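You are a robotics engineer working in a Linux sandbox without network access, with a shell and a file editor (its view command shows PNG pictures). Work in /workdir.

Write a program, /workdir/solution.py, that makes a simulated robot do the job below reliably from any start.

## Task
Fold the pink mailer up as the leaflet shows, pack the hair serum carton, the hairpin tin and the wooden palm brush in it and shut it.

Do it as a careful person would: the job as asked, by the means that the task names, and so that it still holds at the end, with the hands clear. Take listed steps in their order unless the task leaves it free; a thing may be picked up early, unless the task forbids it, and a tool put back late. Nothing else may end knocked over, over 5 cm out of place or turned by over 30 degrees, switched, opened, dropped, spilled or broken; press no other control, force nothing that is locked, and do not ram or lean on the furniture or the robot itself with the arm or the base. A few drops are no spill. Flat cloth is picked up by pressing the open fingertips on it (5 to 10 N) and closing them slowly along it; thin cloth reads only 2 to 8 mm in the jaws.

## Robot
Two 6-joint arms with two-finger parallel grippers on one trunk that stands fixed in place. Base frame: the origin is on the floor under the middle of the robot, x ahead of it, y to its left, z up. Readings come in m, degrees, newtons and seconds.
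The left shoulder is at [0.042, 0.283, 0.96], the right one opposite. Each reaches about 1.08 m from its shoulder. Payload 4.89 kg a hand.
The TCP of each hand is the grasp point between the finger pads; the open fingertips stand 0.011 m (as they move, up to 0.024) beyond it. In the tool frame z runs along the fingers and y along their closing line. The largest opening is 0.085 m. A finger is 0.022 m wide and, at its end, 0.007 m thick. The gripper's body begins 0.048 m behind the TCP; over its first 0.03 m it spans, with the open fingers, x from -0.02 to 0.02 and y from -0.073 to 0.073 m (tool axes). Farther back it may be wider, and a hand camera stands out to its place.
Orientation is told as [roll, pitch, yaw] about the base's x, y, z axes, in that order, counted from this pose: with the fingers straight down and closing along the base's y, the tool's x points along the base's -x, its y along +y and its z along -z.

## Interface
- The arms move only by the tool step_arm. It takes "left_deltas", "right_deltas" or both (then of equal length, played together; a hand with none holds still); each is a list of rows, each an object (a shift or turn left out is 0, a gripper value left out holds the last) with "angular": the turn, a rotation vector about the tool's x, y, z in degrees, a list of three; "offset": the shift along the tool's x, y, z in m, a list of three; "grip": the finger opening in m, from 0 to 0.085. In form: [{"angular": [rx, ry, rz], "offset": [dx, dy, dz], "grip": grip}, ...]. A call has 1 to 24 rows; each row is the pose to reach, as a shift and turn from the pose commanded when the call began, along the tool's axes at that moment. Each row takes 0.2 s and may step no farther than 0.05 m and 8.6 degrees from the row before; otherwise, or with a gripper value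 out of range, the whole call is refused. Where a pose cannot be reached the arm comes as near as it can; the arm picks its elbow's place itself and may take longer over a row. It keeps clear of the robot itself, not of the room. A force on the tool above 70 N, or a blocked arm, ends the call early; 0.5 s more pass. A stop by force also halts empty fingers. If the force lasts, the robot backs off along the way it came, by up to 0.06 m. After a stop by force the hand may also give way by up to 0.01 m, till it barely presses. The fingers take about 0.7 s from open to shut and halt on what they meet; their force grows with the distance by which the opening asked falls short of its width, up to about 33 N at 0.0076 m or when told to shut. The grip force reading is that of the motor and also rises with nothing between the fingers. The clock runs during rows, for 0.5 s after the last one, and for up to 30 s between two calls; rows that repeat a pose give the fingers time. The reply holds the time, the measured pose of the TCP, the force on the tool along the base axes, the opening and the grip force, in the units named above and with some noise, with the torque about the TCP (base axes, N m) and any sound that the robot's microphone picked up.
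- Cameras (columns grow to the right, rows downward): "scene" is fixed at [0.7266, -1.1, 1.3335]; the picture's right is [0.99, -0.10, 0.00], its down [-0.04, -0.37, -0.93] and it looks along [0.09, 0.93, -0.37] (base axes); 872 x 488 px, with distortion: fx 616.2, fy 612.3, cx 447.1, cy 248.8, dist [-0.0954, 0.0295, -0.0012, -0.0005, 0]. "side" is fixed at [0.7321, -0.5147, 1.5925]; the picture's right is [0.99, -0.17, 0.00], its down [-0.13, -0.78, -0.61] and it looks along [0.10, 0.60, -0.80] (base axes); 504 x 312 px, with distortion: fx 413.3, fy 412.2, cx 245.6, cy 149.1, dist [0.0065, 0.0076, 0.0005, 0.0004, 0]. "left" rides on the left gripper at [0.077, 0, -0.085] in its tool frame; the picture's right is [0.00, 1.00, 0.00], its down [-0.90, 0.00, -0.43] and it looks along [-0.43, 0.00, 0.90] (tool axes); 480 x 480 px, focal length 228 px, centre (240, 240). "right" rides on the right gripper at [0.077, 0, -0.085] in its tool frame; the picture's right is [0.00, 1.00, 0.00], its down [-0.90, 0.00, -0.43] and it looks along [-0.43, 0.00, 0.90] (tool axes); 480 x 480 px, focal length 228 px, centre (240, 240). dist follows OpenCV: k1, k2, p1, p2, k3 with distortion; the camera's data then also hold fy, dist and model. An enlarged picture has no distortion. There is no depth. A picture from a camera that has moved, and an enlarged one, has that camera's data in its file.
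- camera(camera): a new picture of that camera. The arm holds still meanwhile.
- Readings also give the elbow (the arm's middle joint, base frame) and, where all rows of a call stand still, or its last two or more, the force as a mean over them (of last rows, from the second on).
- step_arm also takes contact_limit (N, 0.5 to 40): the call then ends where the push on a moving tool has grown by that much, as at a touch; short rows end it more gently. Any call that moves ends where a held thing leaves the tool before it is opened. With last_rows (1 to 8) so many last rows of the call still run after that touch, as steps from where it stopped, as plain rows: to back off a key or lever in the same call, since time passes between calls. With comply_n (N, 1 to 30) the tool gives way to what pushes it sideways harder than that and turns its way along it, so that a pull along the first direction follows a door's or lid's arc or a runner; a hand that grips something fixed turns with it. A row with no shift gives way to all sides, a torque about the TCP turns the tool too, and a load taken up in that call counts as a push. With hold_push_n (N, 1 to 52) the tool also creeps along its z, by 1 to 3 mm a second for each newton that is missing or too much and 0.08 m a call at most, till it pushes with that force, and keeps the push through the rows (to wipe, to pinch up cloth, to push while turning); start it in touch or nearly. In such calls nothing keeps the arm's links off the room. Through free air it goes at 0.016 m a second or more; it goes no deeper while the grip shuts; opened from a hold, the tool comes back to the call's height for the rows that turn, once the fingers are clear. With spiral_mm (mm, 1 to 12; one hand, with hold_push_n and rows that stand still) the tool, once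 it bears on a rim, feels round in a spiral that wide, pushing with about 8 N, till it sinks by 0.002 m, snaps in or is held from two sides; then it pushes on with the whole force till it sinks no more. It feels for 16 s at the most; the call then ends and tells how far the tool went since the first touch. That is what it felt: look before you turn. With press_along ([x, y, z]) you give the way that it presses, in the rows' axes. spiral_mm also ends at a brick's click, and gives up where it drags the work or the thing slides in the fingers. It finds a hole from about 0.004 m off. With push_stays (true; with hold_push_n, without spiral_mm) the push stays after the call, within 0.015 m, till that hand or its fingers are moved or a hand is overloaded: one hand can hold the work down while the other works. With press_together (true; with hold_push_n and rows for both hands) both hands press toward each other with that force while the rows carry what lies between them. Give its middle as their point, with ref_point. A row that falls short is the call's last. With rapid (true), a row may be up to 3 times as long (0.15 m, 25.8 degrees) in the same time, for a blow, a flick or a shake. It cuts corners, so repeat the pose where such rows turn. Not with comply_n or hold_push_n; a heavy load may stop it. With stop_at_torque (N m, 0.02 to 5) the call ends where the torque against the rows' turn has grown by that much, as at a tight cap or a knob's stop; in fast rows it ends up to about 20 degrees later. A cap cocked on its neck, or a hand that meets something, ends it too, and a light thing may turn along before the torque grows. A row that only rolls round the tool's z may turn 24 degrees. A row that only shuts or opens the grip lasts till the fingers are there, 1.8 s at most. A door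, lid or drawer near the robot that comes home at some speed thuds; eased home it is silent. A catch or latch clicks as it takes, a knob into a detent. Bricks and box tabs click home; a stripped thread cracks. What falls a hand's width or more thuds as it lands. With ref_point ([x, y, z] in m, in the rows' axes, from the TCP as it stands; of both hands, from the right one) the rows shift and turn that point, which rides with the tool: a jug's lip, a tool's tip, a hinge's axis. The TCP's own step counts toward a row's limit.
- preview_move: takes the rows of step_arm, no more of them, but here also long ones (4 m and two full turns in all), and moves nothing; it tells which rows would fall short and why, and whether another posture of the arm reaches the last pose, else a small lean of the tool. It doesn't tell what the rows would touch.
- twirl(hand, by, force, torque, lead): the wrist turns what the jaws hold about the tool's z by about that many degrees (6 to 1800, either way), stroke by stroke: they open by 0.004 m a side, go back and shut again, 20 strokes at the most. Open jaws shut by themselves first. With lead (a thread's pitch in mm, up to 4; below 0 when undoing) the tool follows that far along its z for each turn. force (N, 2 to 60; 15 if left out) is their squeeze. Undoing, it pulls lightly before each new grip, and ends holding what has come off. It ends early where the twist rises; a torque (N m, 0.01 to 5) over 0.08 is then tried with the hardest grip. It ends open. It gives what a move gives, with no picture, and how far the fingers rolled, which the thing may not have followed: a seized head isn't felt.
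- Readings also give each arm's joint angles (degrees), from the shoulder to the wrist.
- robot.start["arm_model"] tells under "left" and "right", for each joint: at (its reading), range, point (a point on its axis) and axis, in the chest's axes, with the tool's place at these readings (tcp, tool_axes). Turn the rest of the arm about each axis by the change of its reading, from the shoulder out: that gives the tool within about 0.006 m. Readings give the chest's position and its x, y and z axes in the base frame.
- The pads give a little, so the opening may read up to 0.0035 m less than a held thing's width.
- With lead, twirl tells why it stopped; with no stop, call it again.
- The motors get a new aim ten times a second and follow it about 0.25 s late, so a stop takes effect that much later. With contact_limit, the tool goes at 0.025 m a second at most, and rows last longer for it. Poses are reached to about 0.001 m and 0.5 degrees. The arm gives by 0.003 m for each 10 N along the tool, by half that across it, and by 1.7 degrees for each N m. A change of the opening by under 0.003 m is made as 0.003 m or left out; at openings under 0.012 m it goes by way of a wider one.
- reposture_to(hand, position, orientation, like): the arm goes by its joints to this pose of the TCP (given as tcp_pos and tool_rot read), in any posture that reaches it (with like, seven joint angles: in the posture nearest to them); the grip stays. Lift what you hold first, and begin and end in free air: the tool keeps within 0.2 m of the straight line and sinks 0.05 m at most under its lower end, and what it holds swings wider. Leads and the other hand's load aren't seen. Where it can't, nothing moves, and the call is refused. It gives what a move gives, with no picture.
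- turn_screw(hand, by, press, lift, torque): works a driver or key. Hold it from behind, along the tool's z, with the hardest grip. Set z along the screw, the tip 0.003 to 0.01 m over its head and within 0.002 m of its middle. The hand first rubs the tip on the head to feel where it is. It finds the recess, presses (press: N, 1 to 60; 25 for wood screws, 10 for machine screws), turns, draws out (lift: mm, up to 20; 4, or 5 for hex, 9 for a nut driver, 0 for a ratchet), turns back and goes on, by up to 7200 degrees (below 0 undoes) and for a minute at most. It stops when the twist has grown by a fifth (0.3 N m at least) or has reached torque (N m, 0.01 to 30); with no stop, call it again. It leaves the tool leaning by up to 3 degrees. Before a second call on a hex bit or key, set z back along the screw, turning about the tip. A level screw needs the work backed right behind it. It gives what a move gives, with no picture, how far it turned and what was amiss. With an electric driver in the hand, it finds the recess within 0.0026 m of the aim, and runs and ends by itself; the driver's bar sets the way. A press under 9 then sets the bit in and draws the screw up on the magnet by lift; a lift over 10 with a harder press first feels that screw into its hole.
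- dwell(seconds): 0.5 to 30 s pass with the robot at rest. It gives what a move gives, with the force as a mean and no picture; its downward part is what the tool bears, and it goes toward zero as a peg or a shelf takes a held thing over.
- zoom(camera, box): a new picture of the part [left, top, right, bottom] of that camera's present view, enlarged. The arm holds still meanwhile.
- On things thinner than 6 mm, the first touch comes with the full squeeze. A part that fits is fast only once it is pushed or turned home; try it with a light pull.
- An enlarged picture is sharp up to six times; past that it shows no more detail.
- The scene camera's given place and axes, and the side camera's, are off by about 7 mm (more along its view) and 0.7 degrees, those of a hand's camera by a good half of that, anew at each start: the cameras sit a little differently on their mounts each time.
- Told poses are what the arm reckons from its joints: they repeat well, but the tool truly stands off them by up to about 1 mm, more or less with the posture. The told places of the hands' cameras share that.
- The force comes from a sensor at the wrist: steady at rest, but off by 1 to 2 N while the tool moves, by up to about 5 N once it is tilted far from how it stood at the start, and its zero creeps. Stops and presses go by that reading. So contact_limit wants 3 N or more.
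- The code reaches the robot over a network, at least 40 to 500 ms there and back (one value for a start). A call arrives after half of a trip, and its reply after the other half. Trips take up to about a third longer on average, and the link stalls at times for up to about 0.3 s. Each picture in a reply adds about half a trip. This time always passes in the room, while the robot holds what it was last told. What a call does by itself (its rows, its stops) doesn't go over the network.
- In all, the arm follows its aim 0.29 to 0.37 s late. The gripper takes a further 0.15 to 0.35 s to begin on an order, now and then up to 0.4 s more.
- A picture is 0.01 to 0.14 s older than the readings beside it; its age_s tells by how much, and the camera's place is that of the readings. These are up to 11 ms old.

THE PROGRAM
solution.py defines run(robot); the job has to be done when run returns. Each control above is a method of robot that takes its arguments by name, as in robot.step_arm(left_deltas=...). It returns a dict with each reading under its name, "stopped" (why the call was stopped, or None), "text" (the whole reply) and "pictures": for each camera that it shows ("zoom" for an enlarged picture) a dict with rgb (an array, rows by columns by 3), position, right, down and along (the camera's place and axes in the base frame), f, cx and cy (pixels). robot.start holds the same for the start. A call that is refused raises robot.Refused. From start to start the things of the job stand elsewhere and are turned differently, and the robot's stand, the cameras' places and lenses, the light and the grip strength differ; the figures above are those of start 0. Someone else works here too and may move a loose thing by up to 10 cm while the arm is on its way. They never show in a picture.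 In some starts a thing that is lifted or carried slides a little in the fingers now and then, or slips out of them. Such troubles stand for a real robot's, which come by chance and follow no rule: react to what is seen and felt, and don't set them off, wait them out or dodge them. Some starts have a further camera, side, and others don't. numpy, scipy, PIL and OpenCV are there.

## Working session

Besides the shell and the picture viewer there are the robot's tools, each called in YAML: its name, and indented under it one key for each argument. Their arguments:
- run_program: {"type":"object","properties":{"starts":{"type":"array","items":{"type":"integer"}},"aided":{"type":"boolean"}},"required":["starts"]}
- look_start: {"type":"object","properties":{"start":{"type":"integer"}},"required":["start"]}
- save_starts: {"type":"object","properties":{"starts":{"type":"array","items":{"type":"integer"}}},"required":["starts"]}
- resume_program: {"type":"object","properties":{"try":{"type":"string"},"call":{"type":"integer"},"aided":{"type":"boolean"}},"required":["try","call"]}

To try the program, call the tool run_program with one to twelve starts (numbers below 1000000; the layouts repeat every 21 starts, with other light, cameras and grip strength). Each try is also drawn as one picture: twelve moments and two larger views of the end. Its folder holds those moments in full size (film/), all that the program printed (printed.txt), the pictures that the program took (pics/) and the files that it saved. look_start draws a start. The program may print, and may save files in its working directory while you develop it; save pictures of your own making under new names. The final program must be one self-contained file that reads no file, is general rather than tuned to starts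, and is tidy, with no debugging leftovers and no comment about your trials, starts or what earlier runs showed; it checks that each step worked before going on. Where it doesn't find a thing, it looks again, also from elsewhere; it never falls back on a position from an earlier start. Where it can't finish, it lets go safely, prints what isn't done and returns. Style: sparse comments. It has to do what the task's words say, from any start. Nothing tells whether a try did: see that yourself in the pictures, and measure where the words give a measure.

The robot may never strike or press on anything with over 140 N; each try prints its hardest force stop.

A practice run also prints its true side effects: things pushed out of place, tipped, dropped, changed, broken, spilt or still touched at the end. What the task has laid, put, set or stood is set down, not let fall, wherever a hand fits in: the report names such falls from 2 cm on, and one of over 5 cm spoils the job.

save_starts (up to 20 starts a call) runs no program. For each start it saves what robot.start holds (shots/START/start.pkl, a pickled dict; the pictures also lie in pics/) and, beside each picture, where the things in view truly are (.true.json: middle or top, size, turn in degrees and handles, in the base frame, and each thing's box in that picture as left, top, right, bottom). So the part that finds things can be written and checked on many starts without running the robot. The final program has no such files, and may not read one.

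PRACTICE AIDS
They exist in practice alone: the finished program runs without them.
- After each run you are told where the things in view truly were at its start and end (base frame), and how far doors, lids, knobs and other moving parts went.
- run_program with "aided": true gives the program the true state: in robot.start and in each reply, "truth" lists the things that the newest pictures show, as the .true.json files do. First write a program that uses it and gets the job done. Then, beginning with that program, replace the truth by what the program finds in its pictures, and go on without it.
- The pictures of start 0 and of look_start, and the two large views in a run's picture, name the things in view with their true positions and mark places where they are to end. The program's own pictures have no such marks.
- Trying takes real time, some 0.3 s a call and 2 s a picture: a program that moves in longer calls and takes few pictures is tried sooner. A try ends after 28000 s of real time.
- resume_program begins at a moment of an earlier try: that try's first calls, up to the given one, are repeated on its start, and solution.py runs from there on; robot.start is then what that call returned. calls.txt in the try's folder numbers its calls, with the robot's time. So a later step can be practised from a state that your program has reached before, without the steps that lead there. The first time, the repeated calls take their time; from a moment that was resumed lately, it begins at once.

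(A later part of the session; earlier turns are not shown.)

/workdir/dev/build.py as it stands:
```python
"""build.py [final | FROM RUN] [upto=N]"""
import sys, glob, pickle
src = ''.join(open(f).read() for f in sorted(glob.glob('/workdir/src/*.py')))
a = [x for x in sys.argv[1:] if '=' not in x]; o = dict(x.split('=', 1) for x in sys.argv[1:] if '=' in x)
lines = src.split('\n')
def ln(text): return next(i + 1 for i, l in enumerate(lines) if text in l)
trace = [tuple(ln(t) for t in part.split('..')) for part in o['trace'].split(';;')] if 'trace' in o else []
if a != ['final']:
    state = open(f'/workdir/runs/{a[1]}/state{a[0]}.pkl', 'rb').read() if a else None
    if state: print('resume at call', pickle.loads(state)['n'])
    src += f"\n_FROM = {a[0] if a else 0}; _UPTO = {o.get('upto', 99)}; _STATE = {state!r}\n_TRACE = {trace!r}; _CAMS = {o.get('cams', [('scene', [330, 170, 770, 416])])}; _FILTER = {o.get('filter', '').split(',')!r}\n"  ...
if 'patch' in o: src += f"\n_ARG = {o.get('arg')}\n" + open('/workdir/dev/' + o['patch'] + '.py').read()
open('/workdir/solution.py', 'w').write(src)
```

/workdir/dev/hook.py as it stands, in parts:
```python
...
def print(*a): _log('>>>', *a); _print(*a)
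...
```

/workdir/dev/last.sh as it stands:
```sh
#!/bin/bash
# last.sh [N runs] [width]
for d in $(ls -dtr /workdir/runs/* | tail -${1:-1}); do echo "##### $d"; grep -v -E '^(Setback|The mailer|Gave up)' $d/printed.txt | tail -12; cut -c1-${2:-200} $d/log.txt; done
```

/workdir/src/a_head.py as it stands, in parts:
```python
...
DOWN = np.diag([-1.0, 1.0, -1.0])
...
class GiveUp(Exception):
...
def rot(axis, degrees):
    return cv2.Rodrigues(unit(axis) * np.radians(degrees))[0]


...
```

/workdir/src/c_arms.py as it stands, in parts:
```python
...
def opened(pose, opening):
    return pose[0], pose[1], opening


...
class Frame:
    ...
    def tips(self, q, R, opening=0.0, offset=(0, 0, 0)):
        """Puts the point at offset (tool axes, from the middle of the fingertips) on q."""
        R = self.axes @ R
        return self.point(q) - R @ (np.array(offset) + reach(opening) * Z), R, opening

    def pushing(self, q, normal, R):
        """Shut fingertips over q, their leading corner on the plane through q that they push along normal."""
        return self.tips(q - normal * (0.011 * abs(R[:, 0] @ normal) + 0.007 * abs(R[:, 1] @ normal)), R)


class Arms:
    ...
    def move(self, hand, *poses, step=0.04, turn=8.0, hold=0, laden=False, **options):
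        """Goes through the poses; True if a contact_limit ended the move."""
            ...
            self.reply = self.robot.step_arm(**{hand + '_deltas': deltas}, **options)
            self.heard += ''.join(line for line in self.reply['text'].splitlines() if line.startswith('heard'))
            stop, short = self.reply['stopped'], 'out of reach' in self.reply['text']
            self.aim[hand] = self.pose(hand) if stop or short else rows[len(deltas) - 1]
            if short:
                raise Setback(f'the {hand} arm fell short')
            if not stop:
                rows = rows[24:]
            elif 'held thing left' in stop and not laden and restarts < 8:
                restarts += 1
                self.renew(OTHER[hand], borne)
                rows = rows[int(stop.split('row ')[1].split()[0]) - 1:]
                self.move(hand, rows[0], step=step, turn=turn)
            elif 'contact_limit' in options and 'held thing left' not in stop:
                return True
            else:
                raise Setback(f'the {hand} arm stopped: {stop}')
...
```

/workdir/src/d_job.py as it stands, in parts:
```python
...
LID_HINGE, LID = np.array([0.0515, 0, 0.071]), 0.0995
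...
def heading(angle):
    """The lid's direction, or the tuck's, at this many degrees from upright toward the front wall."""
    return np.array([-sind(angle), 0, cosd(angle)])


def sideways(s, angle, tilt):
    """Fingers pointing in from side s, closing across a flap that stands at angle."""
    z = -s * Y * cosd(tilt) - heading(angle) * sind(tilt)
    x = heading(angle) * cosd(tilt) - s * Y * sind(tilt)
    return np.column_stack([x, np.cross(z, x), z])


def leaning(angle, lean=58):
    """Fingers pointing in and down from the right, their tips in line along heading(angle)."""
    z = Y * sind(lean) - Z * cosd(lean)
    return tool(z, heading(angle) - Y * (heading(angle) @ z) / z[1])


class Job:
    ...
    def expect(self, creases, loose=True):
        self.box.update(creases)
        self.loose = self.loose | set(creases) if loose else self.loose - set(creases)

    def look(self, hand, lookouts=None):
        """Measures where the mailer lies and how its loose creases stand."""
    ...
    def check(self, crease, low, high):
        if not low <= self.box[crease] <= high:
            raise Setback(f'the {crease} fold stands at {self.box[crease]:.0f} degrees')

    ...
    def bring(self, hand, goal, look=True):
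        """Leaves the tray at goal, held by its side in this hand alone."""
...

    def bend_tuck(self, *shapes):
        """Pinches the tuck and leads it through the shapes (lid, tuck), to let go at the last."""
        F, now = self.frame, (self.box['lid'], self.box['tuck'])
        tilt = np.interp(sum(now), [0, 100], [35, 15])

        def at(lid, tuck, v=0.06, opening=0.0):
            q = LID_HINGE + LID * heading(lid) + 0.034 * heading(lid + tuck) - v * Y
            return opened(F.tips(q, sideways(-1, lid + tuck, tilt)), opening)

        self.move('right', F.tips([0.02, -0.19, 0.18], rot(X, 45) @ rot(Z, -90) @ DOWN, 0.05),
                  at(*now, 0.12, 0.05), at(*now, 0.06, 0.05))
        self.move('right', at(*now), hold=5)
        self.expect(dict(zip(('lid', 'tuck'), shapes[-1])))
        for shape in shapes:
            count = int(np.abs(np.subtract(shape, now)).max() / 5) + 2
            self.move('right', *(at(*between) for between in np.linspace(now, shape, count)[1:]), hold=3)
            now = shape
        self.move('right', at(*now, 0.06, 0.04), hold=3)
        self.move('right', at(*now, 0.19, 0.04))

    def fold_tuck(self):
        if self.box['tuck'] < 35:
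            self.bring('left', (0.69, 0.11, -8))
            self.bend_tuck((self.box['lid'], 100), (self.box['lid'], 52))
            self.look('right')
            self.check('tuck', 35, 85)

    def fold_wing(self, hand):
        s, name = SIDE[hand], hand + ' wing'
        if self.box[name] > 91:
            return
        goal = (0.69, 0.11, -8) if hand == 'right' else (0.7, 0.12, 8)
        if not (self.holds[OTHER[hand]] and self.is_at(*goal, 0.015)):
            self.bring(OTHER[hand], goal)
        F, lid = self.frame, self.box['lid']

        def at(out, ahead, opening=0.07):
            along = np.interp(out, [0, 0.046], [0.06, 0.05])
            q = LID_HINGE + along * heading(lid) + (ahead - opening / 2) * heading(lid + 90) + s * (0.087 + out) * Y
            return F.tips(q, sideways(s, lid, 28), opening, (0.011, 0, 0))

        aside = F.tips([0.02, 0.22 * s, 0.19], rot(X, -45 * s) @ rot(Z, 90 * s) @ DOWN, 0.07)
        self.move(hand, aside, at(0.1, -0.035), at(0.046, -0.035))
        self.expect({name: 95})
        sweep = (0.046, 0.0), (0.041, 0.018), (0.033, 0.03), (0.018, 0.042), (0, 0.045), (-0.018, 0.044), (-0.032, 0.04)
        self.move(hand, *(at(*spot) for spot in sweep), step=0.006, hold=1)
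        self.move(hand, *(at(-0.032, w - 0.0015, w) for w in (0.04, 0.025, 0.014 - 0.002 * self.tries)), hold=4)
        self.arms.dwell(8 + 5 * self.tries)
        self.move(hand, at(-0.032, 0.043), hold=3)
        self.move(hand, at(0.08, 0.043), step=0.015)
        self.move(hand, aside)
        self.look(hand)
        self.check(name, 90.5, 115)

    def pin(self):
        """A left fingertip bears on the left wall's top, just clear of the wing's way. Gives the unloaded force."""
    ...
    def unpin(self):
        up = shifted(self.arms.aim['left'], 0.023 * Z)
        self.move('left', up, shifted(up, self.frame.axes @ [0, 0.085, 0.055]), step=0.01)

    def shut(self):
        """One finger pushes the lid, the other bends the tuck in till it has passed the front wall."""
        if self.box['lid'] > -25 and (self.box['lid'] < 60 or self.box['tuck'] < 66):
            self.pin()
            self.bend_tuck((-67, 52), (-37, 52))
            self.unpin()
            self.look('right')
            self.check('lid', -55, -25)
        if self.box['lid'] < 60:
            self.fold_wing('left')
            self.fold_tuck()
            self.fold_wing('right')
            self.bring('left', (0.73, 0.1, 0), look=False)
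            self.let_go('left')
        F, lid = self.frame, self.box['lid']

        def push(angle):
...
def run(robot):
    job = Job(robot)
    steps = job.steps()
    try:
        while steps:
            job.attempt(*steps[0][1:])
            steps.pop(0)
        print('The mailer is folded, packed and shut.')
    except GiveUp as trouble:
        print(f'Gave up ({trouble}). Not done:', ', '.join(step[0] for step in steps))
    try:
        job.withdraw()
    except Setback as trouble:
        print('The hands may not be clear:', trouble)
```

resume_program:
  try: "047_start40"
  call: 391
  aided: true

```text
start 40: the program ran to its end; ended at 1007 s after 67 calls; force stops 0; side effects: none; picture: runs/053_start40/film.png
truly, at the start (base frame, m): pink mailer middle [0.757, 0.189, 0.741], turned -93.0 degrees; hair serum carton middle [0.81, -0.157, 0.757], turned -100.0 degrees; pink mailer inside top [0.761, 0.189, 0.743], turned -93.0 degrees; hairpin tin middle [0.726, -0.148, 0.756], turned -93.0 degrees; wooden palm brush middle [0.895, -0.165, 0.757], turned -90.0 degrees; pink mailer front wall middle [0.671, 0.193, 0.741], turned to 0.0 degrees (shut 90.0, open 0.0); pink mailer left front ear middle [0.678, 0.311, 0.741], turned to -0.0 degrees (shut 90.0, open 0.0); pink mailer right front ear middle [0.666, 0.076, 0.741], turned to -0.0 degrees (shut 90.0, open 0.0); goods board middle [0.81, -0.157, 0.744], turned -96.0 degrees; pink mailer left outer wall middle [0.764, 0.322, 0.741], turned to -0.0 degrees (shut 90.0, open 0.0); pink mailer left wall top middle [0.766, 0.359, 0.741], turned to -0.0 degrees (shut 90.0, open 0.0); pink mailer right outer wall middle [0.75, 0.056, 0.741], turned to -0.0 degrees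 (shut 90.0, open 0.0); pink mailer right inner wall middle [0.746, -0.019, 0.741], turned to -0.0 degrees (shut 90.0, open 0.0); pink mailer left inner wall middle [0.768, 0.396, 0.741], turned to -0.0 degrees (shut 90.0, open 0.0); pink mailer right wall top middle [0.748, 0.018, 0.741], turned to -0.0 degrees (shut 90.0, open 0.0); pink mailer back wall middle [0.843, 0.184, 0.741], turned to -0.0 degrees (shut 90.0, open 0.0)
truly, at the end (base frame, m): pink mailer middle [0.701, 0.094, 0.741], turned -93.0 degrees; pink mailer inside top [0.705, 0.094, 0.743], turned -93.0 degrees; hairpin tin middle [0.702, 0.095, 0.769], turned -92.0 degrees; wooden palm brush middle [0.699, 0.095, 0.786], turned -94.0 degrees; pink mailer left lid wing middle [0.701, 0.179, 0.819], turned to 94.5 degrees (shut 90.0, open 0.0); pink mailer left wall top middle [0.706, 0.189, 0.81], turned to 94.4 degrees (shut 90.0, open 0.0); pink mailer tuck flap middle [0.642, 0.097, 0.861], turned to 52.9 degrees (shut 90.0, open 0.0); pink mailer left outer wall middle [0.706, 0.192, 0.776], turned to 89.6 degrees (shut 90.0, open 0.0); pink mailer right wall top middle [0.697, -0.001, 0.811], turned to 89.0 degrees (shut 90.0, open 0.0); pink mailer right lid wing middle [0.693, 0.01, 0.82], turned to 96.9 degrees (shut 90.0, open 0.0); pink mailer right outer wall middle [0.697, -0.005, 0.776], turned to 89.6 degrees (shut 90.0, open 0.0); pink mailer lid middle [0.712, 0.093, 0.84], turned to 52.9 degrees (shut 90.0, open 0.0); pink mailer right inner wall middle [0.697, 0.003, 0.777], turned to 90.4 degrees (shut 90.0, open 0.0); pink mailer front wall middle [0.65, 0.096, 0.776], turned to 90.5 degrees (shut 90.0, open 0.0); goods board middle [0.81, -0.157, 0.744], turned -96.0 degrees
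truly, parts that move: pink mailer front wall turns from 90 (shut) to 0 (open) degrees: 0 at the start, 0 to 90.7 on the way, 90.5 at the end; pink mailer left front ear turns from 90 (shut) to 0 (open) degrees: -0 at the start, -0 to -0 on the way, -0 at the end; pink mailer right front ear turns from 90 (shut) to 0 (open) degrees: -0 at the start, -0 to 89.5 on the way, 89.5 at the end; pink mailer left outer wall turns from 90 (shut) to 0 (open) degrees: -0 at the start, -0 to 90 on the way, 89.6 at the end; pink mailer left wall top turns from 90 (shut) to 0 (open) degrees: -0 at the start, -0 to 94.9 on the way, 94.4 at the end; pink mailer right outer wall turns from 90 (shut) to 0 (open) degrees: -0 at the start, -0 to 89.6 on the way, 89.6 at the end; pink mailer right inner wall turns from 90 (shut) to 0 (open) degrees: -0 at the start, -0 to 90.4 on the way, 90.4 at the end; pink mailer left inner wall turns from 90 (shut) to 0 (open) degrees: -0 at the start, -0 to 91.4 on the way, 84.9 at the end
Setback: the right arm stopped: stopped in row 5 (right hand): the arm was blocked (forearm on something outside); the commanded pose is now the measured one
Setback: the right arm stopped: stopped in row 5 (right hand): the arm was blocked (forearm on something outside); the commanded pose is now the measured one
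Setback: the right arm stopped: stopped in row 5 (right hand): the arm was blocked (forearm on something outside); the commanded pose is now the measured one
Setback: the right arm stopped: stopped in row 5 (right hand): the arm was blocked (forearm on something outside); the commanded pose is now the measured one
Setback: the right arm stopped: stopped in row 5 (right hand): the arm was blocked (forearm on something outside); the commanded pose is now the measured one
Gave up (the right arm stopped: stopped in row 5 (right hand): the arm was blocked (forearm on something outside); the commanded pose is now the measured one). Not done: shutting the lid
```

```bash
cd /workdir && dev/last.sh 1 170
```

```text
##### /workdir/runs/053_start40
  [397] look l (0.696,0.090,-1) ag=0.89/2 d=(-1.6,-1.6,-0.4) li=55/54 tu=51/53 lw=94/95 rw=100/97
== 13 shut  call 398 t=863
   [404] bend_tuck:1040 r F=[ 4  1 -1] w=50.4 z=119.4 stopped in row 5 (right hand): the arm was blocked (forearm on somethi the right forearm leant on something, up to 4
>>> Setback: the right arm stopped: stopped in row 5 (right hand): the arm was blocked (forearm on something outside); the commanded pose is now the measured one
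   [405] withdraw:1160 r F=[0 1 0] w=50.4 z=279.9  hardest press of base, trunk or arm so far: 41 N;stops so far: 1
   [406] withdraw:1161 l F=[0 0 1] w=25.5 z=282.1  hardest press of base, trunk or arm so far: 41 N;stops so far: 1
   [407] look:601 l F=[ 0  0 -1] w=85.3 z=243.3  hardest press of base, trunk or arm so far: 41 N;stops so far: 1
   [409] look:601 l F=[1 1 0] w=85.3 z=247.3  hardest press of base, trunk or arm so far: 41 N;stops so far: 1
  [410] look l (0.697,0.091,-2) ag=0.88/2 d=(-1.5,-1.1,-0.7) li=55/54 tu=51/53 lw=94/95 rw=100/97
   [411] attempt:1170 l F=[ 1 -1  1] w=85.3 z=280.4  hardest press of base, trunk or arm so far: 41 N;stops so far: 1
   [412] pin:1090 l F=[-1  0 -3] w=25.5 z=99.1  hardest press of base, trunk or arm so far: 41 N;stops so far: 1
   [414] pin:1094 l F=[-1  1 -3] w=25.5 z=83.5  hardest press of base, trunk or arm so far: 41 N;stops so far: 1
   [415] pin:1095 l F=[-6  0 17] w=28.9 z=67.0  hardest press of base, trunk or arm so far: 41 N;stops so far: 1
   [416] bend_tuck:1040 r F=[4 2 0] w=50.4 z=134.1  hardest press of base, trunk or arm so far: 41 N;stops so far: 1
   [417] bend_tuck:1040 r F=[ 4  2 -1] w=50.4 z=120.0 stopped in row 5 (right hand): the arm was blocked (forearm on somethi the right forearm leant on something, up to 5
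>>> Setback: the right arm stopped: stopped in row 5 (right hand): the arm was blocked (forearm on something outside); the commanded pose is now the measured one
   [418] withdraw:1160 r F=[0 1 0] w=50.4 z=280.0  the right forearm leant on something, up to 6 N;hardest press of base, trunk or arm so far: 51 N;stops so far: 2
   [419] withdraw:1161 l F=[1 0 1] w=24.7 z=280.5  hardest press of base, trunk or arm so far: 51 N;stops so far: 2
   [420] look:601 l F=[ 0  0 -1] w=85.3 z=243.3  hardest press of base, trunk or arm so far: 51 N;stops so far: 2
   [422] look:601 l F=[0 1 0] w=85.3 z=248.5  hardest press of base, trunk or arm so far: 51 N;stops so far: 2
  [423] look l (0.698,0.091,-2) ag=0.89/2 d=(-0.5,-1.8,0.1) li=55/53 tu=51/53 lw=94/94 rw=100/97
   [424] attempt:1170 l F=[ 0 -1  0] w=85.3 z=279.6  hardest press of base, trunk or arm so far: 51 N;stops so far: 2
   [425] pin:1090 l F=[-1  1 -3] w=24.7 z=98.7  hardest press of base, trunk or arm so far: 51 N;stops so far: 2
   [427] pin:1094 l F=[-1  1 -3] w=24.7 z=84.3  hardest press of base, trunk or arm so far: 51 N;stops so far: 2
   [428] pin:1095 l F=[-6  0 15] w=28.9 z=67.1  hardest press of base, trunk or arm so far: 51 N;stops so far: 2
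   [429] bend_tuck:1040 r F=[ 4  2 -1] w=50.4 z=133.4  hardest press of base, trunk or arm so far: 51 N;stops so far: 2
   [430] bend_tuck:1040 r F=[ 4  2 -1] w=50.4 z=119.4 stopped in row 5 (right hand): the arm was blocked (forearm on somethi the right forearm leant on something, up to 8
>>> Setback: the right arm stopped: stopped in row 5 (right hand): the arm was blocked (forearm on something outside); the commanded pose is now the measured one
   [431] withdraw:1160 r F=[0 1 0] w=50.4 z=279.0  the right forearm leant on something, up to 55 N;hardest press of base, trunk or arm so far: 82 N;stops so far: 3
   [432] withdraw:1161 l F=[ 1 -1  0] w=25.2 z=281.5  hardest press of base, trunk or arm so far: 82 N;stops so far: 3
   [433] look:601 l F=[-1  0 -1] w=85.3 z=241.8  hardest press of base, trunk or arm so far: 82 N;stops so far: 3
   [435] look:601 l F=[1 1 1] w=85.3 z=248.7  hardest press of base, trunk or arm so far: 82 N;stops so far: 3
  [436] look l (0.699,0.092,-2) ag=0.88/2 d=(-1.4,-0.9,-0.2) li=54/53 tu=51/53 lw=94/94 rw=100/97
   [437] attempt:1170 l F=[0 0 1] w=85.3 z=281.0  hardest press of base, trunk or arm so far: 82 N;stops so far: 3
   [438] pin:1090 l F=[-1  1 -3] w=24.7 z=99.2  hardest press of base, trunk or arm so far: 82 N;stops so far: 3
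   [440] pin:1094 l F=[-1  1 -3] w=24.7 z=84.5  hardest press of base, trunk or arm so far: 82 N;stops so far: 3
   [441] pin:1095 l F=[-6  0 16] w=28.9 z=67.1  hardest press of base, trunk or arm so far: 82 N;stops so far: 3
   [442] bend_tuck:1040 r F=[4 2 0] w=50.4 z=133.3  hardest press of base, trunk or arm so far: 82 N;stops so far: 3
   [443] bend_tuck:1040 r F=[4 2 0] w=50.4 z=119.1 stopped in row 5 (right hand): the arm was blocked (forearm on somethi the right forearm leant on something, up to 50 N
>>> Setback: the right arm stopped: stopped in row 5 (right hand): the arm was blocked (forearm on something outside); the commanded pose is now the measured one
   [444] withdraw:1160 r F=[0 1 0] w=50.4 z=280.4  the right forearm leant on something, up to 11 N;hardest press of base, trunk or arm so far: 82 N;stops so far: 4
   [445] withdraw:1161 l F=[0 0 1] w=25.2 z=281.7  hardest press of base, trunk or arm so far: 82 N;stops so far: 4
   [446] look:601 l F=[ 0  0 -1] w=85.3 z=243.2  hardest press of base, trunk or arm so far: 82 N;stops so far: 4
   [448] look:601 l F=[1 1 1] w=85.3 z=248.9  hardest press of base, trunk or arm so far: 82 N;stops so far: 4
  [449] look l (0.700,0.092,-3) ag=0.89/2 d=(-0.3,-1.8,-0.5) li=54/53 tu=51/53 lw=94/94 rw=100/97
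   [450] attempt:1170 l F=[0 0 0] w=85.3 z=279.6  hardest press of base, trunk or arm so far: 82 N;stops so far: 4
   [451] pin:1090 l F=[-1  1 -3] w=24.7 z=98.9  hardest press of base, trunk or arm so far: 82 N;stops so far: 4
   [453] pin:1094 l F=[-1  0 -2] w=24.7 z=84.0  hardest press of base, trunk or arm so far: 82 N;stops so far: 4
   [454] pin:1095 l F=[-6  0 17] w=28.9 z=67.0  hardest press of base, trunk or arm so far: 82 N;stops so far: 4
   [455] bend_tuck:1040 r F=[4 2 0] w=50.4 z=134.8  hardest press of base, trunk or arm so far: 82 N;stops so far: 4
   [456] bend_tuck:1040 r F=[ 4  2 -1] w=50.4 z=119.8 stopped in row 5 (right hand): the arm was blocked (forearm on somethi the right forearm leant on something, up to 4
>>> Setback: the right arm stopped: stopped in row 5 (right hand): the arm was blocked (forearm on something outside); the commanded pose is now the measured one
>>> Gave up (the right arm stopped: stopped in row 5 (right hand): the arm was blocked (forearm on something outside); the commanded pose is now the measured one). Not do
   [457] withdraw:1160 r F=[1 1 0] w=50.4 z=279.4  the right forearm leant on something, up to 4 N;hardest press of base, trunk or arm so far: 82 N;stops so far: 5
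   [458] withdraw:1161 l F=[0 0 1] w=25.2 z=279.7  hardest press of base, trunk or arm so far: 82 N;stops so far: 5
```

```bash
cd /workdir && python3 - <<'E'
p='src/d_job.py'; s=open(p).read()
a=s.index("    def bend_tuck("); b=s.index("    def fold_wing(")
s=s[:a]+'''    def fold_tuck(self):
        if self.box['tuck'] > 35:
            return
        self.bring('left', (0.69, 0.11, -8))
        F, lid, now = self.frame, self.box['lid'], self.box['tuck']

        def at(tuck, v=0.06, opening=0.0):
            q = LID_HINGE + LID * heading(lid) + 0.034 * heading(lid + tuck) - v * Y
            return opened(F.tips(q, sideways(-1, lid + tuck, 35)), opening)

        self.move('right', F.tips([0.02, -0.19, 0.18], rot(X, 45) @ rot(Z, -90) @ DOWN, 0.05),
                  at(now, 0.12, 0.05), at(now, 0.06, 0.05))
        self.move('right', at(now), hold=5)
        self.expect({'tuck': 52})
        self.move('right', *map(at, np.linspace(now, 100, 21)[1:]), hold=3)
        self.move('right', *map(at, np.linspace(100, 52, 11)[1:]), hold=3)
        self.move('right', at(52, 0.06, 0.04), hold=3)
        self.move('right', at(52, 0.19, 0.04))
        self.look('right')
        self.check('tuck', 35, 85)

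'''+s[b:]
s=s.replace('''    def shut(self):
''','''    def reopen(self):
        """A fingertip under the tuck swings the lid back till it rests wide open."""
        F, lid, tuck = self.frame, self.box['lid'], self.box['tuck']

        def under(angle, gap=0.0, v=0.06):
            inward = heading(angle + tuck + 90)
            q = LID_HINGE + LID * heading(angle) + 0.04 * heading(angle + tuck) + gap * inward - v * Y
            return F.pushing(q, -inward, leaning(np.clip(angle + tuck, 25, 90)))

        self.pin()
        self.move('right', F.tips([0.0, -0.2, 0.19], leaning(60, 45)), under(lid, 0.02, 0.14), under(lid, 0.02))
        self.expect({'lid': -37})
        self.move('right', *map(under, np.arange(lid, -75, -5)), hold=8)
        self.move('right', *map(under, range(-70, -29, 10)), under(-30, 0.015), under(-30, 0.015, 0.16))
        self.unpin()
        self.look('right')
        self.check('lid', -55, -25)

    def shut(self):
''')
s=s.replace("""            self.pin()
            self.bend_tuck((-67, 52), (-37, 52))
            self.unpin()
            self.look('right')
            self.check('lid', -55, -25)
        if""","""            self.reopen()
        if""")
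s=s.replace("""    except Setback as trouble:
        print('The hands""","""    except (GiveUp, Setback, robot.Refused) as trouble:
        print('The hands""")
open(p,'w').write(s)
p='src/c_arms.py'; s=open(p).read()
s=s.replace("""            elif 'held thing left' in stop and not laden""","""            elif 'was blocked' in stop:
                raise GiveUp(f'the {hand} arm is blocked')
            elif 'held thing left' in stop and not laden""")
open(p,'w').write(s)
E
grep -h -i 'blocked' runs/04*/all.txt | head -3
python3 dev/build.py 13 000_x "trace=self.move('right', F.tips([0.0, -0.2, 0.19]..self.move('right', F.tips([0.0, -0.2, 0.19]" "cams=[('scene',[380,150,640,330])]" patch=snap "arg=('reopen','right',[('scene',[380,150,640,330])])" filter=lid,tuck,wing
```

```text
resume at call 391
```

resume_program:
  try: "047_start40"
  call: 391
  aided: true

```text
start 40: the program ran to its end; ended at 1041 s after 80 calls; force stops 0; side effects: none; picture: runs/054_start40/film.png
truly, at the start (base frame, m): pink mailer middle [0.757, 0.189, 0.741], turned -93.0 degrees; hair serum carton middle [0.81, -0.157, 0.757], turned -100.0 degrees; pink mailer inside top [0.761, 0.189, 0.743], turned -93.0 degrees; hairpin tin middle [0.726, -0.148, 0.756], turned -93.0 degrees; wooden palm brush middle [0.895, -0.165, 0.757], turned -90.0 degrees; pink mailer front wall middle [0.671, 0.193, 0.741], turned to 0.0 degrees (shut 90.0, open 0.0); pink mailer left front ear middle [0.678, 0.311, 0.741], turned to -0.0 degrees (shut 90.0, open 0.0); pink mailer right front ear middle [0.666, 0.076, 0.741], turned to -0.0 degrees (shut 90.0, open 0.0); goods board middle [0.81, -0.157, 0.744], turned -96.0 degrees; pink mailer left outer wall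 middle [0.764, 0.322, 0.741], turned to -0.0 degrees (shut 90.0, open 0.0); pink mailer left wall top middle [0.766, 0.359, 0.741], turned to -0.0 degrees (shut 90.0, open 0.0); pink mailer right outer wall middle [0.75, 0.056, 0.741], turned to -0.0 degrees (shut 90.0, open 0.0); pink mailer right inner wall middle [0.746, -0.019, 0.741], turned to -0.0 degrees (shut 90.0, open 0.0); pink mailer left inner wall middle [0.768, 0.396, 0.741], turned to -0.0 degrees (shut 90.0, open 0.0); pink mailer right wall top middle [0.748, 0.018, 0.741], turned to -0.0 degrees (shut 90.0, open 0.0); pink mailer back wall middle [0.843, 0.184, 0.741], turned to -0.0 degrees (shut 90.0, open 0.0)
truly, at the end (base frame, m): pink mailer middle [0.731, 0.099, 0.741], turned -90.0 degrees; hairpin tin middle [0.732, 0.101, 0.769], turned -89.0 degrees; wooden palm brush middle [0.729, 0.101, 0.786], turned -91.0 degrees; pink mailer left wall top middle [0.731, 0.195, 0.81], turned to 92.5 degrees (shut 90.0, open 0.0); pink mailer left outer wall middle [0.731, 0.198, 0.776], turned to 89.6 degrees (shut 90.0, open 0.0); pink mailer left inner wall middle [0.731, 0.191, 0.777], turned to 86.9 degrees (shut 90.0, open 0.0); pink mailer left lid wing middle [0.733, 0.184, 0.784], turned to 94.5 degrees (shut 90.0, open 0.0); pink mailer right wall top middle [0.731, 0.004, 0.811], turned to 88.2 degrees (shut 90.0, open 0.0); goods board middle [0.81, -0.157, 0.744], turned -96.0 degrees; pink mailer right front ear middle [0.702, 0.004, 0.775], turned to 89.4 degrees (shut 90.0, open 0.0); pink mailer front wall middle [0.679, 0.099, 0.776], turned to 89.4 degrees (shut 90.0, open 0.0); pink mailer tuck flap middle [0.682, 0.099, 0.776], turned to 88.8 degrees (shut 90.0, open 0.0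); pink mailer lid middle [0.731, 0.099, 0.809], turned to 90.8 degrees (shut 90.0, open 0.0)
truly, parts that move: pink mailer front wall turns from 90 (shut) to 0 (open) degrees: 0 at the start, 0 to 90.7 on the way, 89.4 at the end; pink mailer left front ear turns from 90 (shut) to 0 (open) degrees: -0 at the start, -0 to 89.5 on the way, 89.5 at the end; pink mailer right front ear turns from 90 (shut) to 0 (open) degrees: -0 at the start, -0 to 89.5 on the way, 89.4 at the end; pink mailer left outer wall turns from 90 (shut) to 0 (open) degrees: -0 at the start, -0 to 89.9 on the way, 89.6 at the end; pink mailer left wall top turns from 90 (shut) to 0 (open) degrees: -0 at the start, -0 to 94.9 on the way, 92.5 at the end; pink mailer right outer wall turns from 90 (shut) to 0 (open) degrees: -0 at the start, -0 to 89.6 on the way, 89.6 at the end; pink mailer right inner wall turns from 90 (shut) to 0 (open) degrees: -0 at the start, -0 to 91.2 on the way, 91.2 at the end; pink mailer left inner wall turns from 90 (shut) to 0 (open) degrees: -0 at the start, -0 to 91.4 on the way, 86.9 at the end
Setback: the lid fold stands at -24 degrees
The mailer is folded, packed and shut.
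```

```bash
cd /workdir && dev/last.sh 1 170 | head -50
```

```text
##### /workdir/runs/054_start40
  [397] look l (0.696,0.090,-1) ag=0.91/2 d=(-1.6,-1.6,-0.4) li=55/54 tu=51/53 lw=94/95 rw=100/97
== 13 shut  call 398 t=863
   [403] reopen:1110 r F=[ 2  2 -2] w=0.0 z=99.2   | lw=94.6 li=53.6 rw=97.0 tu=52.8 m=[698.  92. 741.]
  [405] :1110 r F=[ 2.  2. -2.] L=[-5.  0. 16.] w=0 lw=95 li=54 rw=97 tu=53 m=[698.  92. 741.] -91.0
  [408] :1112 r F=[ 1.  2. -0.] L=[-4. -1. 15.] w=0 lw=95 li=-63 rw=97 tu=39 m=[699.  92. 741.] -91.0
  [410] :1113 r F=[ 2.  2. -1.] L=[-3. -1. 15.] w=0 lw=95 li=-23 rw=97 tu=52 m=[699.  92. 741.] -91.0
  [416] look r (0.700,0.092,-1) ag=0.87/2 d=(1.2,0.3,0.3) li=-24/-23 tu=54/52 lw=94/95 rw=98/97
>>> Setback: the lid fold stands at -24 degrees
  [421] look l (0.701,0.091,-1) ag=0.89/2 d=(2.0,-1.4,0.2) li=-24/-23 tu=54/52 lw=96/95 rw=97/97
   [427] reopen:1110 r F=[ 2  2 -1] w=0.0 z=194.5   | lw=94.5 li=-22.8 rw=97.0 tu=51.9 m=[699.  92. 741.]
  [429] :1110 r F=[ 2.  2. -1.] L=[-5. -0. 16.] w=0 lw=94 li=-23 rw=97 tu=52 m=[699.  92. 741.] -91.0
  [431] :1112 r F=[ 1.  3. -0.] L=[-4. -0. 16.] w=0 lw=94 li=-65 rw=97 tu=41 m=[700.  92. 741.] -91.0
  [433] :1113 r F=[ 2.  2. -1.] L=[-4.  0. 16.] w=0 lw=94 li=-27 rw=97 tu=52 m=[700.  92. 741.] -91.0
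  [439] look r (0.701,0.093,-0) ag=0.88/2 d=(1.5,1.0,0.6) li=-28/-27 tu=54/52 lw=95/94 rw=97/97
  [470] look r (0.732,0.100,0) ag=0.88/3 d=(0.6,0.9,0.2) li=89/91 tu=90/89 lw=95/94 rw=97/97
>>> The mailer is folded, packed and shut.
```

```bash
cd /workdir && python3 - <<'E'
p='src/d_job.py'; s=open(p).read()
s=s.replace("np.arange(lid, -75, -5)), hold=8)","np.linspace(lid, -83, 24)), hold=8)").replace("range(-70, -29, 10)), under(-30, 0.015), under(-30, 0.015, 0.16))","range(-80, -29, 10)), under(-30, 0.015), under(-30, 0.015, 0.16))")
open(p,'w').write(s)
E
python3 dev/build.py; df -h /workdir | tail -1; du -sh runs
```

```text
/dev/vda        252G  2.5G   79G   4% /
1.1G	runs
```

run_program:
  starts: [43,44,45,46,47,48,49,50,51,52]
  aided: true

```text
start 43: the program ran to its end; ended at 853 s after 399 calls; force stops 0; side effects: none; picture: runs/055_start43/film.png
truly, at the start (base frame, m): pink mailer middle [0.749, 0.179, 0.741], turned -100.0 degrees; hair serum carton middle [0.823, -0.19, 0.757], turned -95.0 degrees; pink mailer inside top [0.753, 0.179, 0.743], turned -100.0 degrees; hairpin tin middle [0.738, -0.189, 0.756], turned -88.0 degrees; wooden palm brush middle [0.908, -0.192, 0.757], turned -85.0 degrees; pink mailer front wall middle [0.665, 0.194, 0.741], turned to 0.0 degrees (shut 90.0, open 0.0); goods board middle [0.823, -0.19, 0.744], turned -91.0 degrees; pink mailer right front ear middle [0.646, 0.078, 0.741], turned to -0.0 degrees (shut 90.0, open 0.0); pink mailer left front ear middle [0.686, 0.31, 0.741], turned to -0.0 degrees (shut 90.0, open 0.0); pink mailer right inner wall middle [0.714, -0.025, 0.741], turned to -0.0 degrees (shut 90.0, open 0.0); pink mailer right outer wall middle [0.726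, 0.048, 0.741], turned to -0.0 degrees (shut 90.0, open 0.0); pink mailer left outer wall middle [0.772, 0.31, 0.741], turned to -0.0 degrees (shut 90.0, open 0.0); pink mailer right wall top middle [0.72, 0.011, 0.741], turned to -0.0 degrees (shut 90.0, open 0.0); pink mailer left wall top middle [0.778, 0.348, 0.741], turned to -0.0 degrees (shut 90.0, open 0.0)
truly, at the end (base frame, m): pink mailer middle [0.731, 0.1, 0.741], turned -91.0 degrees; hair serum carton middle [0.733, 0.099, 0.752], turned -91.0 degrees; pink mailer inside top [0.735, 0.1, 0.743], turned -91.0 degrees; hairpin tin middle [0.732, 0.102, 0.769], turned -91.0 degrees; wooden palm brush middle [0.729, 0.102, 0.786], turned -92.0 degrees; pink mailer left wall top middle [0.733, 0.195, 0.81], turned to 93.8 degrees (shut 90.0, open 0.0); pink mailer left front ear middle [0.704, 0.196, 0.775], turned to 89.5 degrees (shut 90.0, open 0.0); pink mailer left outer wall middle [0.733, 0.199, 0.776], turned to 89.6 degrees (shut 90.0, open 0.0); pink mailer left inner wall middle [0.733, 0.192, 0.776], turned to 85.6 degrees (shut 90.0, open 0.0); pink mailer left lid wing middle [0.735, 0.184, 0.783], turned to 97.2 degrees (shut 90.0, open 0.0); pink mailer left back ear middle [0.761, 0.195, 0.774], turned to 89.5 degrees (shut 90.0, open 0.0); pink mailer right wall top middle [0.73, 0.005, 0.811], turned to 86.1 degrees (shut 90.0, open 0.0); goods board middle [0.823, -0.19, 0.744], turned -91.0 degrees; pink mailer right front ear middle [0.701, 0.006, 0.775], turned to 89.5 degrees (shut 90.0, open 0.0); pink mailer front wall middle [0.68, 0.101, 0.776], turned to 89.3 degrees (shut 90.0, open 0.0); pink mailer tuck flap middle [0.683, 0.101, 0.775], turned to 88.1 degrees (shut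 90.0, open 0.0)
truly, parts that move: pink mailer front wall turns from 90 (shut) to 0 (open) degrees: 0 at the start, 0 to 151 on the way, 89.3 at the end; pink mailer right front ear turns from 90 (shut) to 0 (open) degrees: -0 at the start, -44 to 159.5 on the way, 89.5 at the end; pink mailer left front ear turns from 90 (shut) to 0 (open) degrees: -0 at the start, -44 to 160.7 on the way, 89.5 at the end; pink mailer right inner wall turns from 90 (shut) to 0 (open) degrees: -0 at the start, -0 to 131.1 on the way, 93.3 at the end; pink mailer right outer wall turns from 90 (shut) to 0 (open) degrees: -0 at the start, -0.6 to 90.4 on the way, 89.6 at the end; pink mailer left outer wall turns from 90 (shut) to 0 (open) degrees: -0 at the start, -0.1 to 90.4 on the way, 89.6 at the end; pink mailer right wall top turns from 90 (shut) to 0 (open) degrees: -0 at the start, -0 to 90.6 on the way, 86.1 at the end; pink mailer left wall top turns from 90 (shut) to 0 (open) degrees: -0 at the start, -0.3 to 94.8 on the way, 93.8 at the end
Setback: the carton has been moved
Setback: the carton has been moved
The mailer is folded, packed and shut.

start 44: the program ran to its end; ended at 900 s after 397 calls; force stops 0; side effects: none; picture: runs/055_start44/film.png
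truly, at the start (base frame, m): pink mailer middle [0.767, 0.19, 0.741], turned -104.0 degrees; hair serum carton middle [0.826, -0.162, 0.757], turned -101.0 degrees; pink mailer inside top [0.771, 0.189, 0.743], turned -104.0 degrees; hairpin tin middle [0.742, -0.152, 0.756], turned -94.0 degrees; wooden palm brush middle [0.911, -0.172, 0.757], turned -91.0 degrees; pink mailer front wall middle [0.684, 0.212, 0.741], turned to 0.0 degrees (shut 90.0, open 0.0); pink mailer left front ear middle [0.715, 0.325, 0.741], turned to -0.0 degrees (shut 90.0, open 0.0); pink mailer right front ear middle [0.656, 0.097, 0.741], turned to -0.0 degrees (shut 90.0, open 0.0); pink mailer left outer wall middle [0.801, 0.319, 0.741], turned to -0.0 degrees (shut 90.0, open 0.0); pink mailer right outer wall middle [0.734, 0.061, 0.741], turned to -0.0 degrees (shut 90.0, open 0.0); pink mailer left wall top middle [0.81, 0.356, 0.741], turned to -0.0 degrees (shut 90.0, open 0.0); pink mailer right wall top middle [0.725, 0.025, 0.741], turned to -0.0 degrees (shut 90.0, open 0.0); pink mailer back wall middle [0.851, 0.169, 0.741], turned to -0.0 degrees (shut 90.0, open 0.0); pink mailer left inner wall middle [0.819, 0.391, 0.741], turned to -0.0 degrees (shut 90.0, open 0.0); pink mailer left back ear middle [0.879, 0.283, 0.741], turned to 0.0 degrees (shut 90.0, open 0.0); pink mailer right inner wall middle [0.716, -0.011, 0.741], turned to -0.0 degrees (shut 90.0, open 0.0)
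truly, at the end (base frame, m): pink mailer middle [0.729, 0.1, 0.741], turned -91.0 degrees; hair serum carton middle [0.73, 0.098, 0.752], turned -90.0 degrees; pink mailer inside top [0.733, 0.1, 0.743], turned -91.0 degrees; hairpin tin middle [0.729, 0.101, 0.769], turned -90.0 degrees; wooden palm brush middle [0.726, 0.101, 0.786], turned -91.0 degrees; pink mailer left wall top middle [0.73, 0.195, 0.81], turned to 91.7 degrees (shut 90.0, open 0.0); pink mailer left front ear middle [0.701, 0.195, 0.775], turned to 89.5 degrees (shut 90.0, open 0.0); pink mailer left outer wall middle [0.73, 0.198, 0.776], turned to 89.6 degrees (shut 90.0, open 0.0); pink mailer left inner wall middle [0.73, 0.191, 0.777], turned to 87.7 degrees (shut 90.0, open 0.0); pink mailer left lid wing middle [0.732, 0.185, 0.784], turned to 94.1 degrees (shut 90.0, open 0.0); pink mailer left back ear middle [0.758, 0.195, 0.774], turned to 89.5 degrees (shut 90.0, open 0.0); pink mailer right wall top middle [0.728, 0.005, 0.811], turned to 85.2 degrees (shut 90.0, open 0.0); pink mailer front wall middle [0.677, 0.1, 0.776], turned to 89.3 degrees (shut 90.0, open 0.0); pink mailer right front ear middle [0.699, 0.005, 0.775], turned to 89.5 degrees (shut 90.0, open 0.0); pink mailer tuck flap middle [0.68, 0.1, 0.776], turned to 88.7 degrees (shut 90.0, open 0.0); pink mailer lid middle [0.729, 0.1, 0.809], turned to 90.9 degrees (shut 90.0, open 0.0)
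truly, parts that move: pink mailer front wall turns from 90 (shut) to 0 (open) degrees: 0 at the start, 0 to 151.1 on the way, 89.3 at the end; pink mailer left front ear turns from 90 (shut) to 0 (open) degrees: -0 at the start, -44.2 to 160.3 on the way, 89.5 at the end; pink mailer right front ear turns from 90 (shut) to 0 (open) degrees: -0 at the start, -44.2 to 157.8 on the way, 89.5 at the end; pink mailer left outer wall turns from 90 (shut) to 0 (open) degrees: -0 at the start, -0.1 to 90.4 on the way, 89.6 at the end; pink mailer right outer wall turns from 90 (shut) to 0 (open) degrees: -0 at the start, -0.6 to 90.4 on the way, 89.6 at the end; pink mailer left wall top turns from 90 (shut) to 0 (open) degrees: -0 at the start, -0.1 to 93.3 on the way, 91.7 at the end; pink mailer right wall top turns from 90 (shut) to 0 (open) degrees: -0 at the start, -0 to 89.2 on the way, 85.2 at the end; pink mailer back wall turns from 90 (shut) to 0 (open) degrees: -0 at the start, -0 to 154.2 on the way, 91.1 at the end
Setback: the right arm stopped: stopped in row 4 (right hand): the held thing left the tool; the commanded pose is now the measured one
The mailer is folded, packed and shut.

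start 45: the program ran to its end; ended at 901 s after 396 calls; force stops 0; side effects: none; picture: runs/055_start45/film.png
truly, at the start (base frame, m): pink mailer middle [0.777, 0.216, 0.741], turned -96.0 degrees; hair serum carton middle [0.814, -0.171, 0.757], turned -100.0 degrees; pink mailer inside top [0.781, 0.216, 0.743], turned -96.0 degrees; hairpin tin middle [0.729, -0.163, 0.756], turned -93.0 degrees; wooden palm brush middle [0.899, -0.18, 0.757], turned -90.0 degrees; pink mailer left front ear middle [0.705, 0.342, 0.741], turned to -0.0 degrees (shut 90.0, open 0.0); pink mailer left wall top middle [0.794, 0.386, 0.741], turned to -0.0 degrees (shut 90.0, open 0.0); pink mailer left outer wall middle [0.79, 0.349, 0.741], turned to -0.0 degrees (shut 90.0, open 0.0); pink mailer left inner wall middle [0.798, 0.423, 0.741], turned to -0.0 degrees (shut 90.0, open 0.0); pink mailer front wall middle [0.692, 0.225, 0.741], turned to 0.0 degrees (shut 90.0, open 0.0); pink mailer left back ear middle [0.873, 0.325, 0.741], turned to 0.0 degrees (shut 90.0, open 0.0); goods board middle [0.814, -0.171, 0.744], turned -96.0 degrees; pink mailer back wall middle [0.863, 0.208, 0.741], turned to -0.0 degrees (shut 90.0, open 0.0); pink mailer right front ear middle [0.681, 0.108, 0.741], turned to -0.0 degrees (shut 90.0, open 0.0); pink mailer left lid wing middle [0.957, 0.311, 0.741], turned to 0.0 degrees (shut 90.0, open 0.0); pink mailer right inner wall middle [0.757, 0.01, 0.741], turned to -0.0 degrees (shut 90.0, open 0.0)
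truly, at the end (base frame, m): pink mailer middle [0.729, 0.1, 0.741], turned -91.0 degrees; hair serum carton middle [0.73, 0.1, 0.752], turned -91.0 degrees; pink mailer inside top [0.733, 0.1, 0.743], turned -91.0 degrees; wooden palm brush middle [0.725, 0.102, 0.786], turned -91.0 degrees; pink mailer left wall top middle [0.73, 0.196, 0.81], turned to 94.8 degrees (shut 90.0, open 0.0); pink mailer left front ear middle [0.701, 0.196, 0.775], turned to 89.5 degrees (shut 90.0, open 0.0); pink mailer left outer wall middle [0.73, 0.199, 0.776], turned to 89.6 degrees (shut 90.0, open 0.0); pink mailer left inner wall middle [0.73, 0.192, 0.776], turned to 85.4 degrees (shut 90.0, open 0.0); pink mailer left lid wing middle [0.731, 0.185, 0.784], turned to 94.5 degrees (shut 90.0, open 0.0); pink mailer left back ear middle [0.758, 0.195, 0.774], turned to 89.5 degrees (shut 90.0, open 0.0); pink mailer right wall top middle [0.727, 0.005, 0.811], turned to 75.9 degrees (shut 90.0, open 0.0); goods board middle [0.814, -0.171, 0.744], turned -96.0 degrees; pink mailer front wall middle [0.677, 0.101, 0.776], turned to 89.3 degrees (shut 90.0, open 0.0); pink mailer tuck flap middle [0.68, 0.101, 0.777], turned to 89.2 degrees (shut 90.0, open 0.0); pink mailer right front ear middle [0.698, 0.006, 0.775], turned to 89.5 degrees (shut 90.0, open 0.0); pink mailer lid middle [0.729, 0.1, 0.809], turned to 90.5 degrees (shut 90.0, open 0.0)
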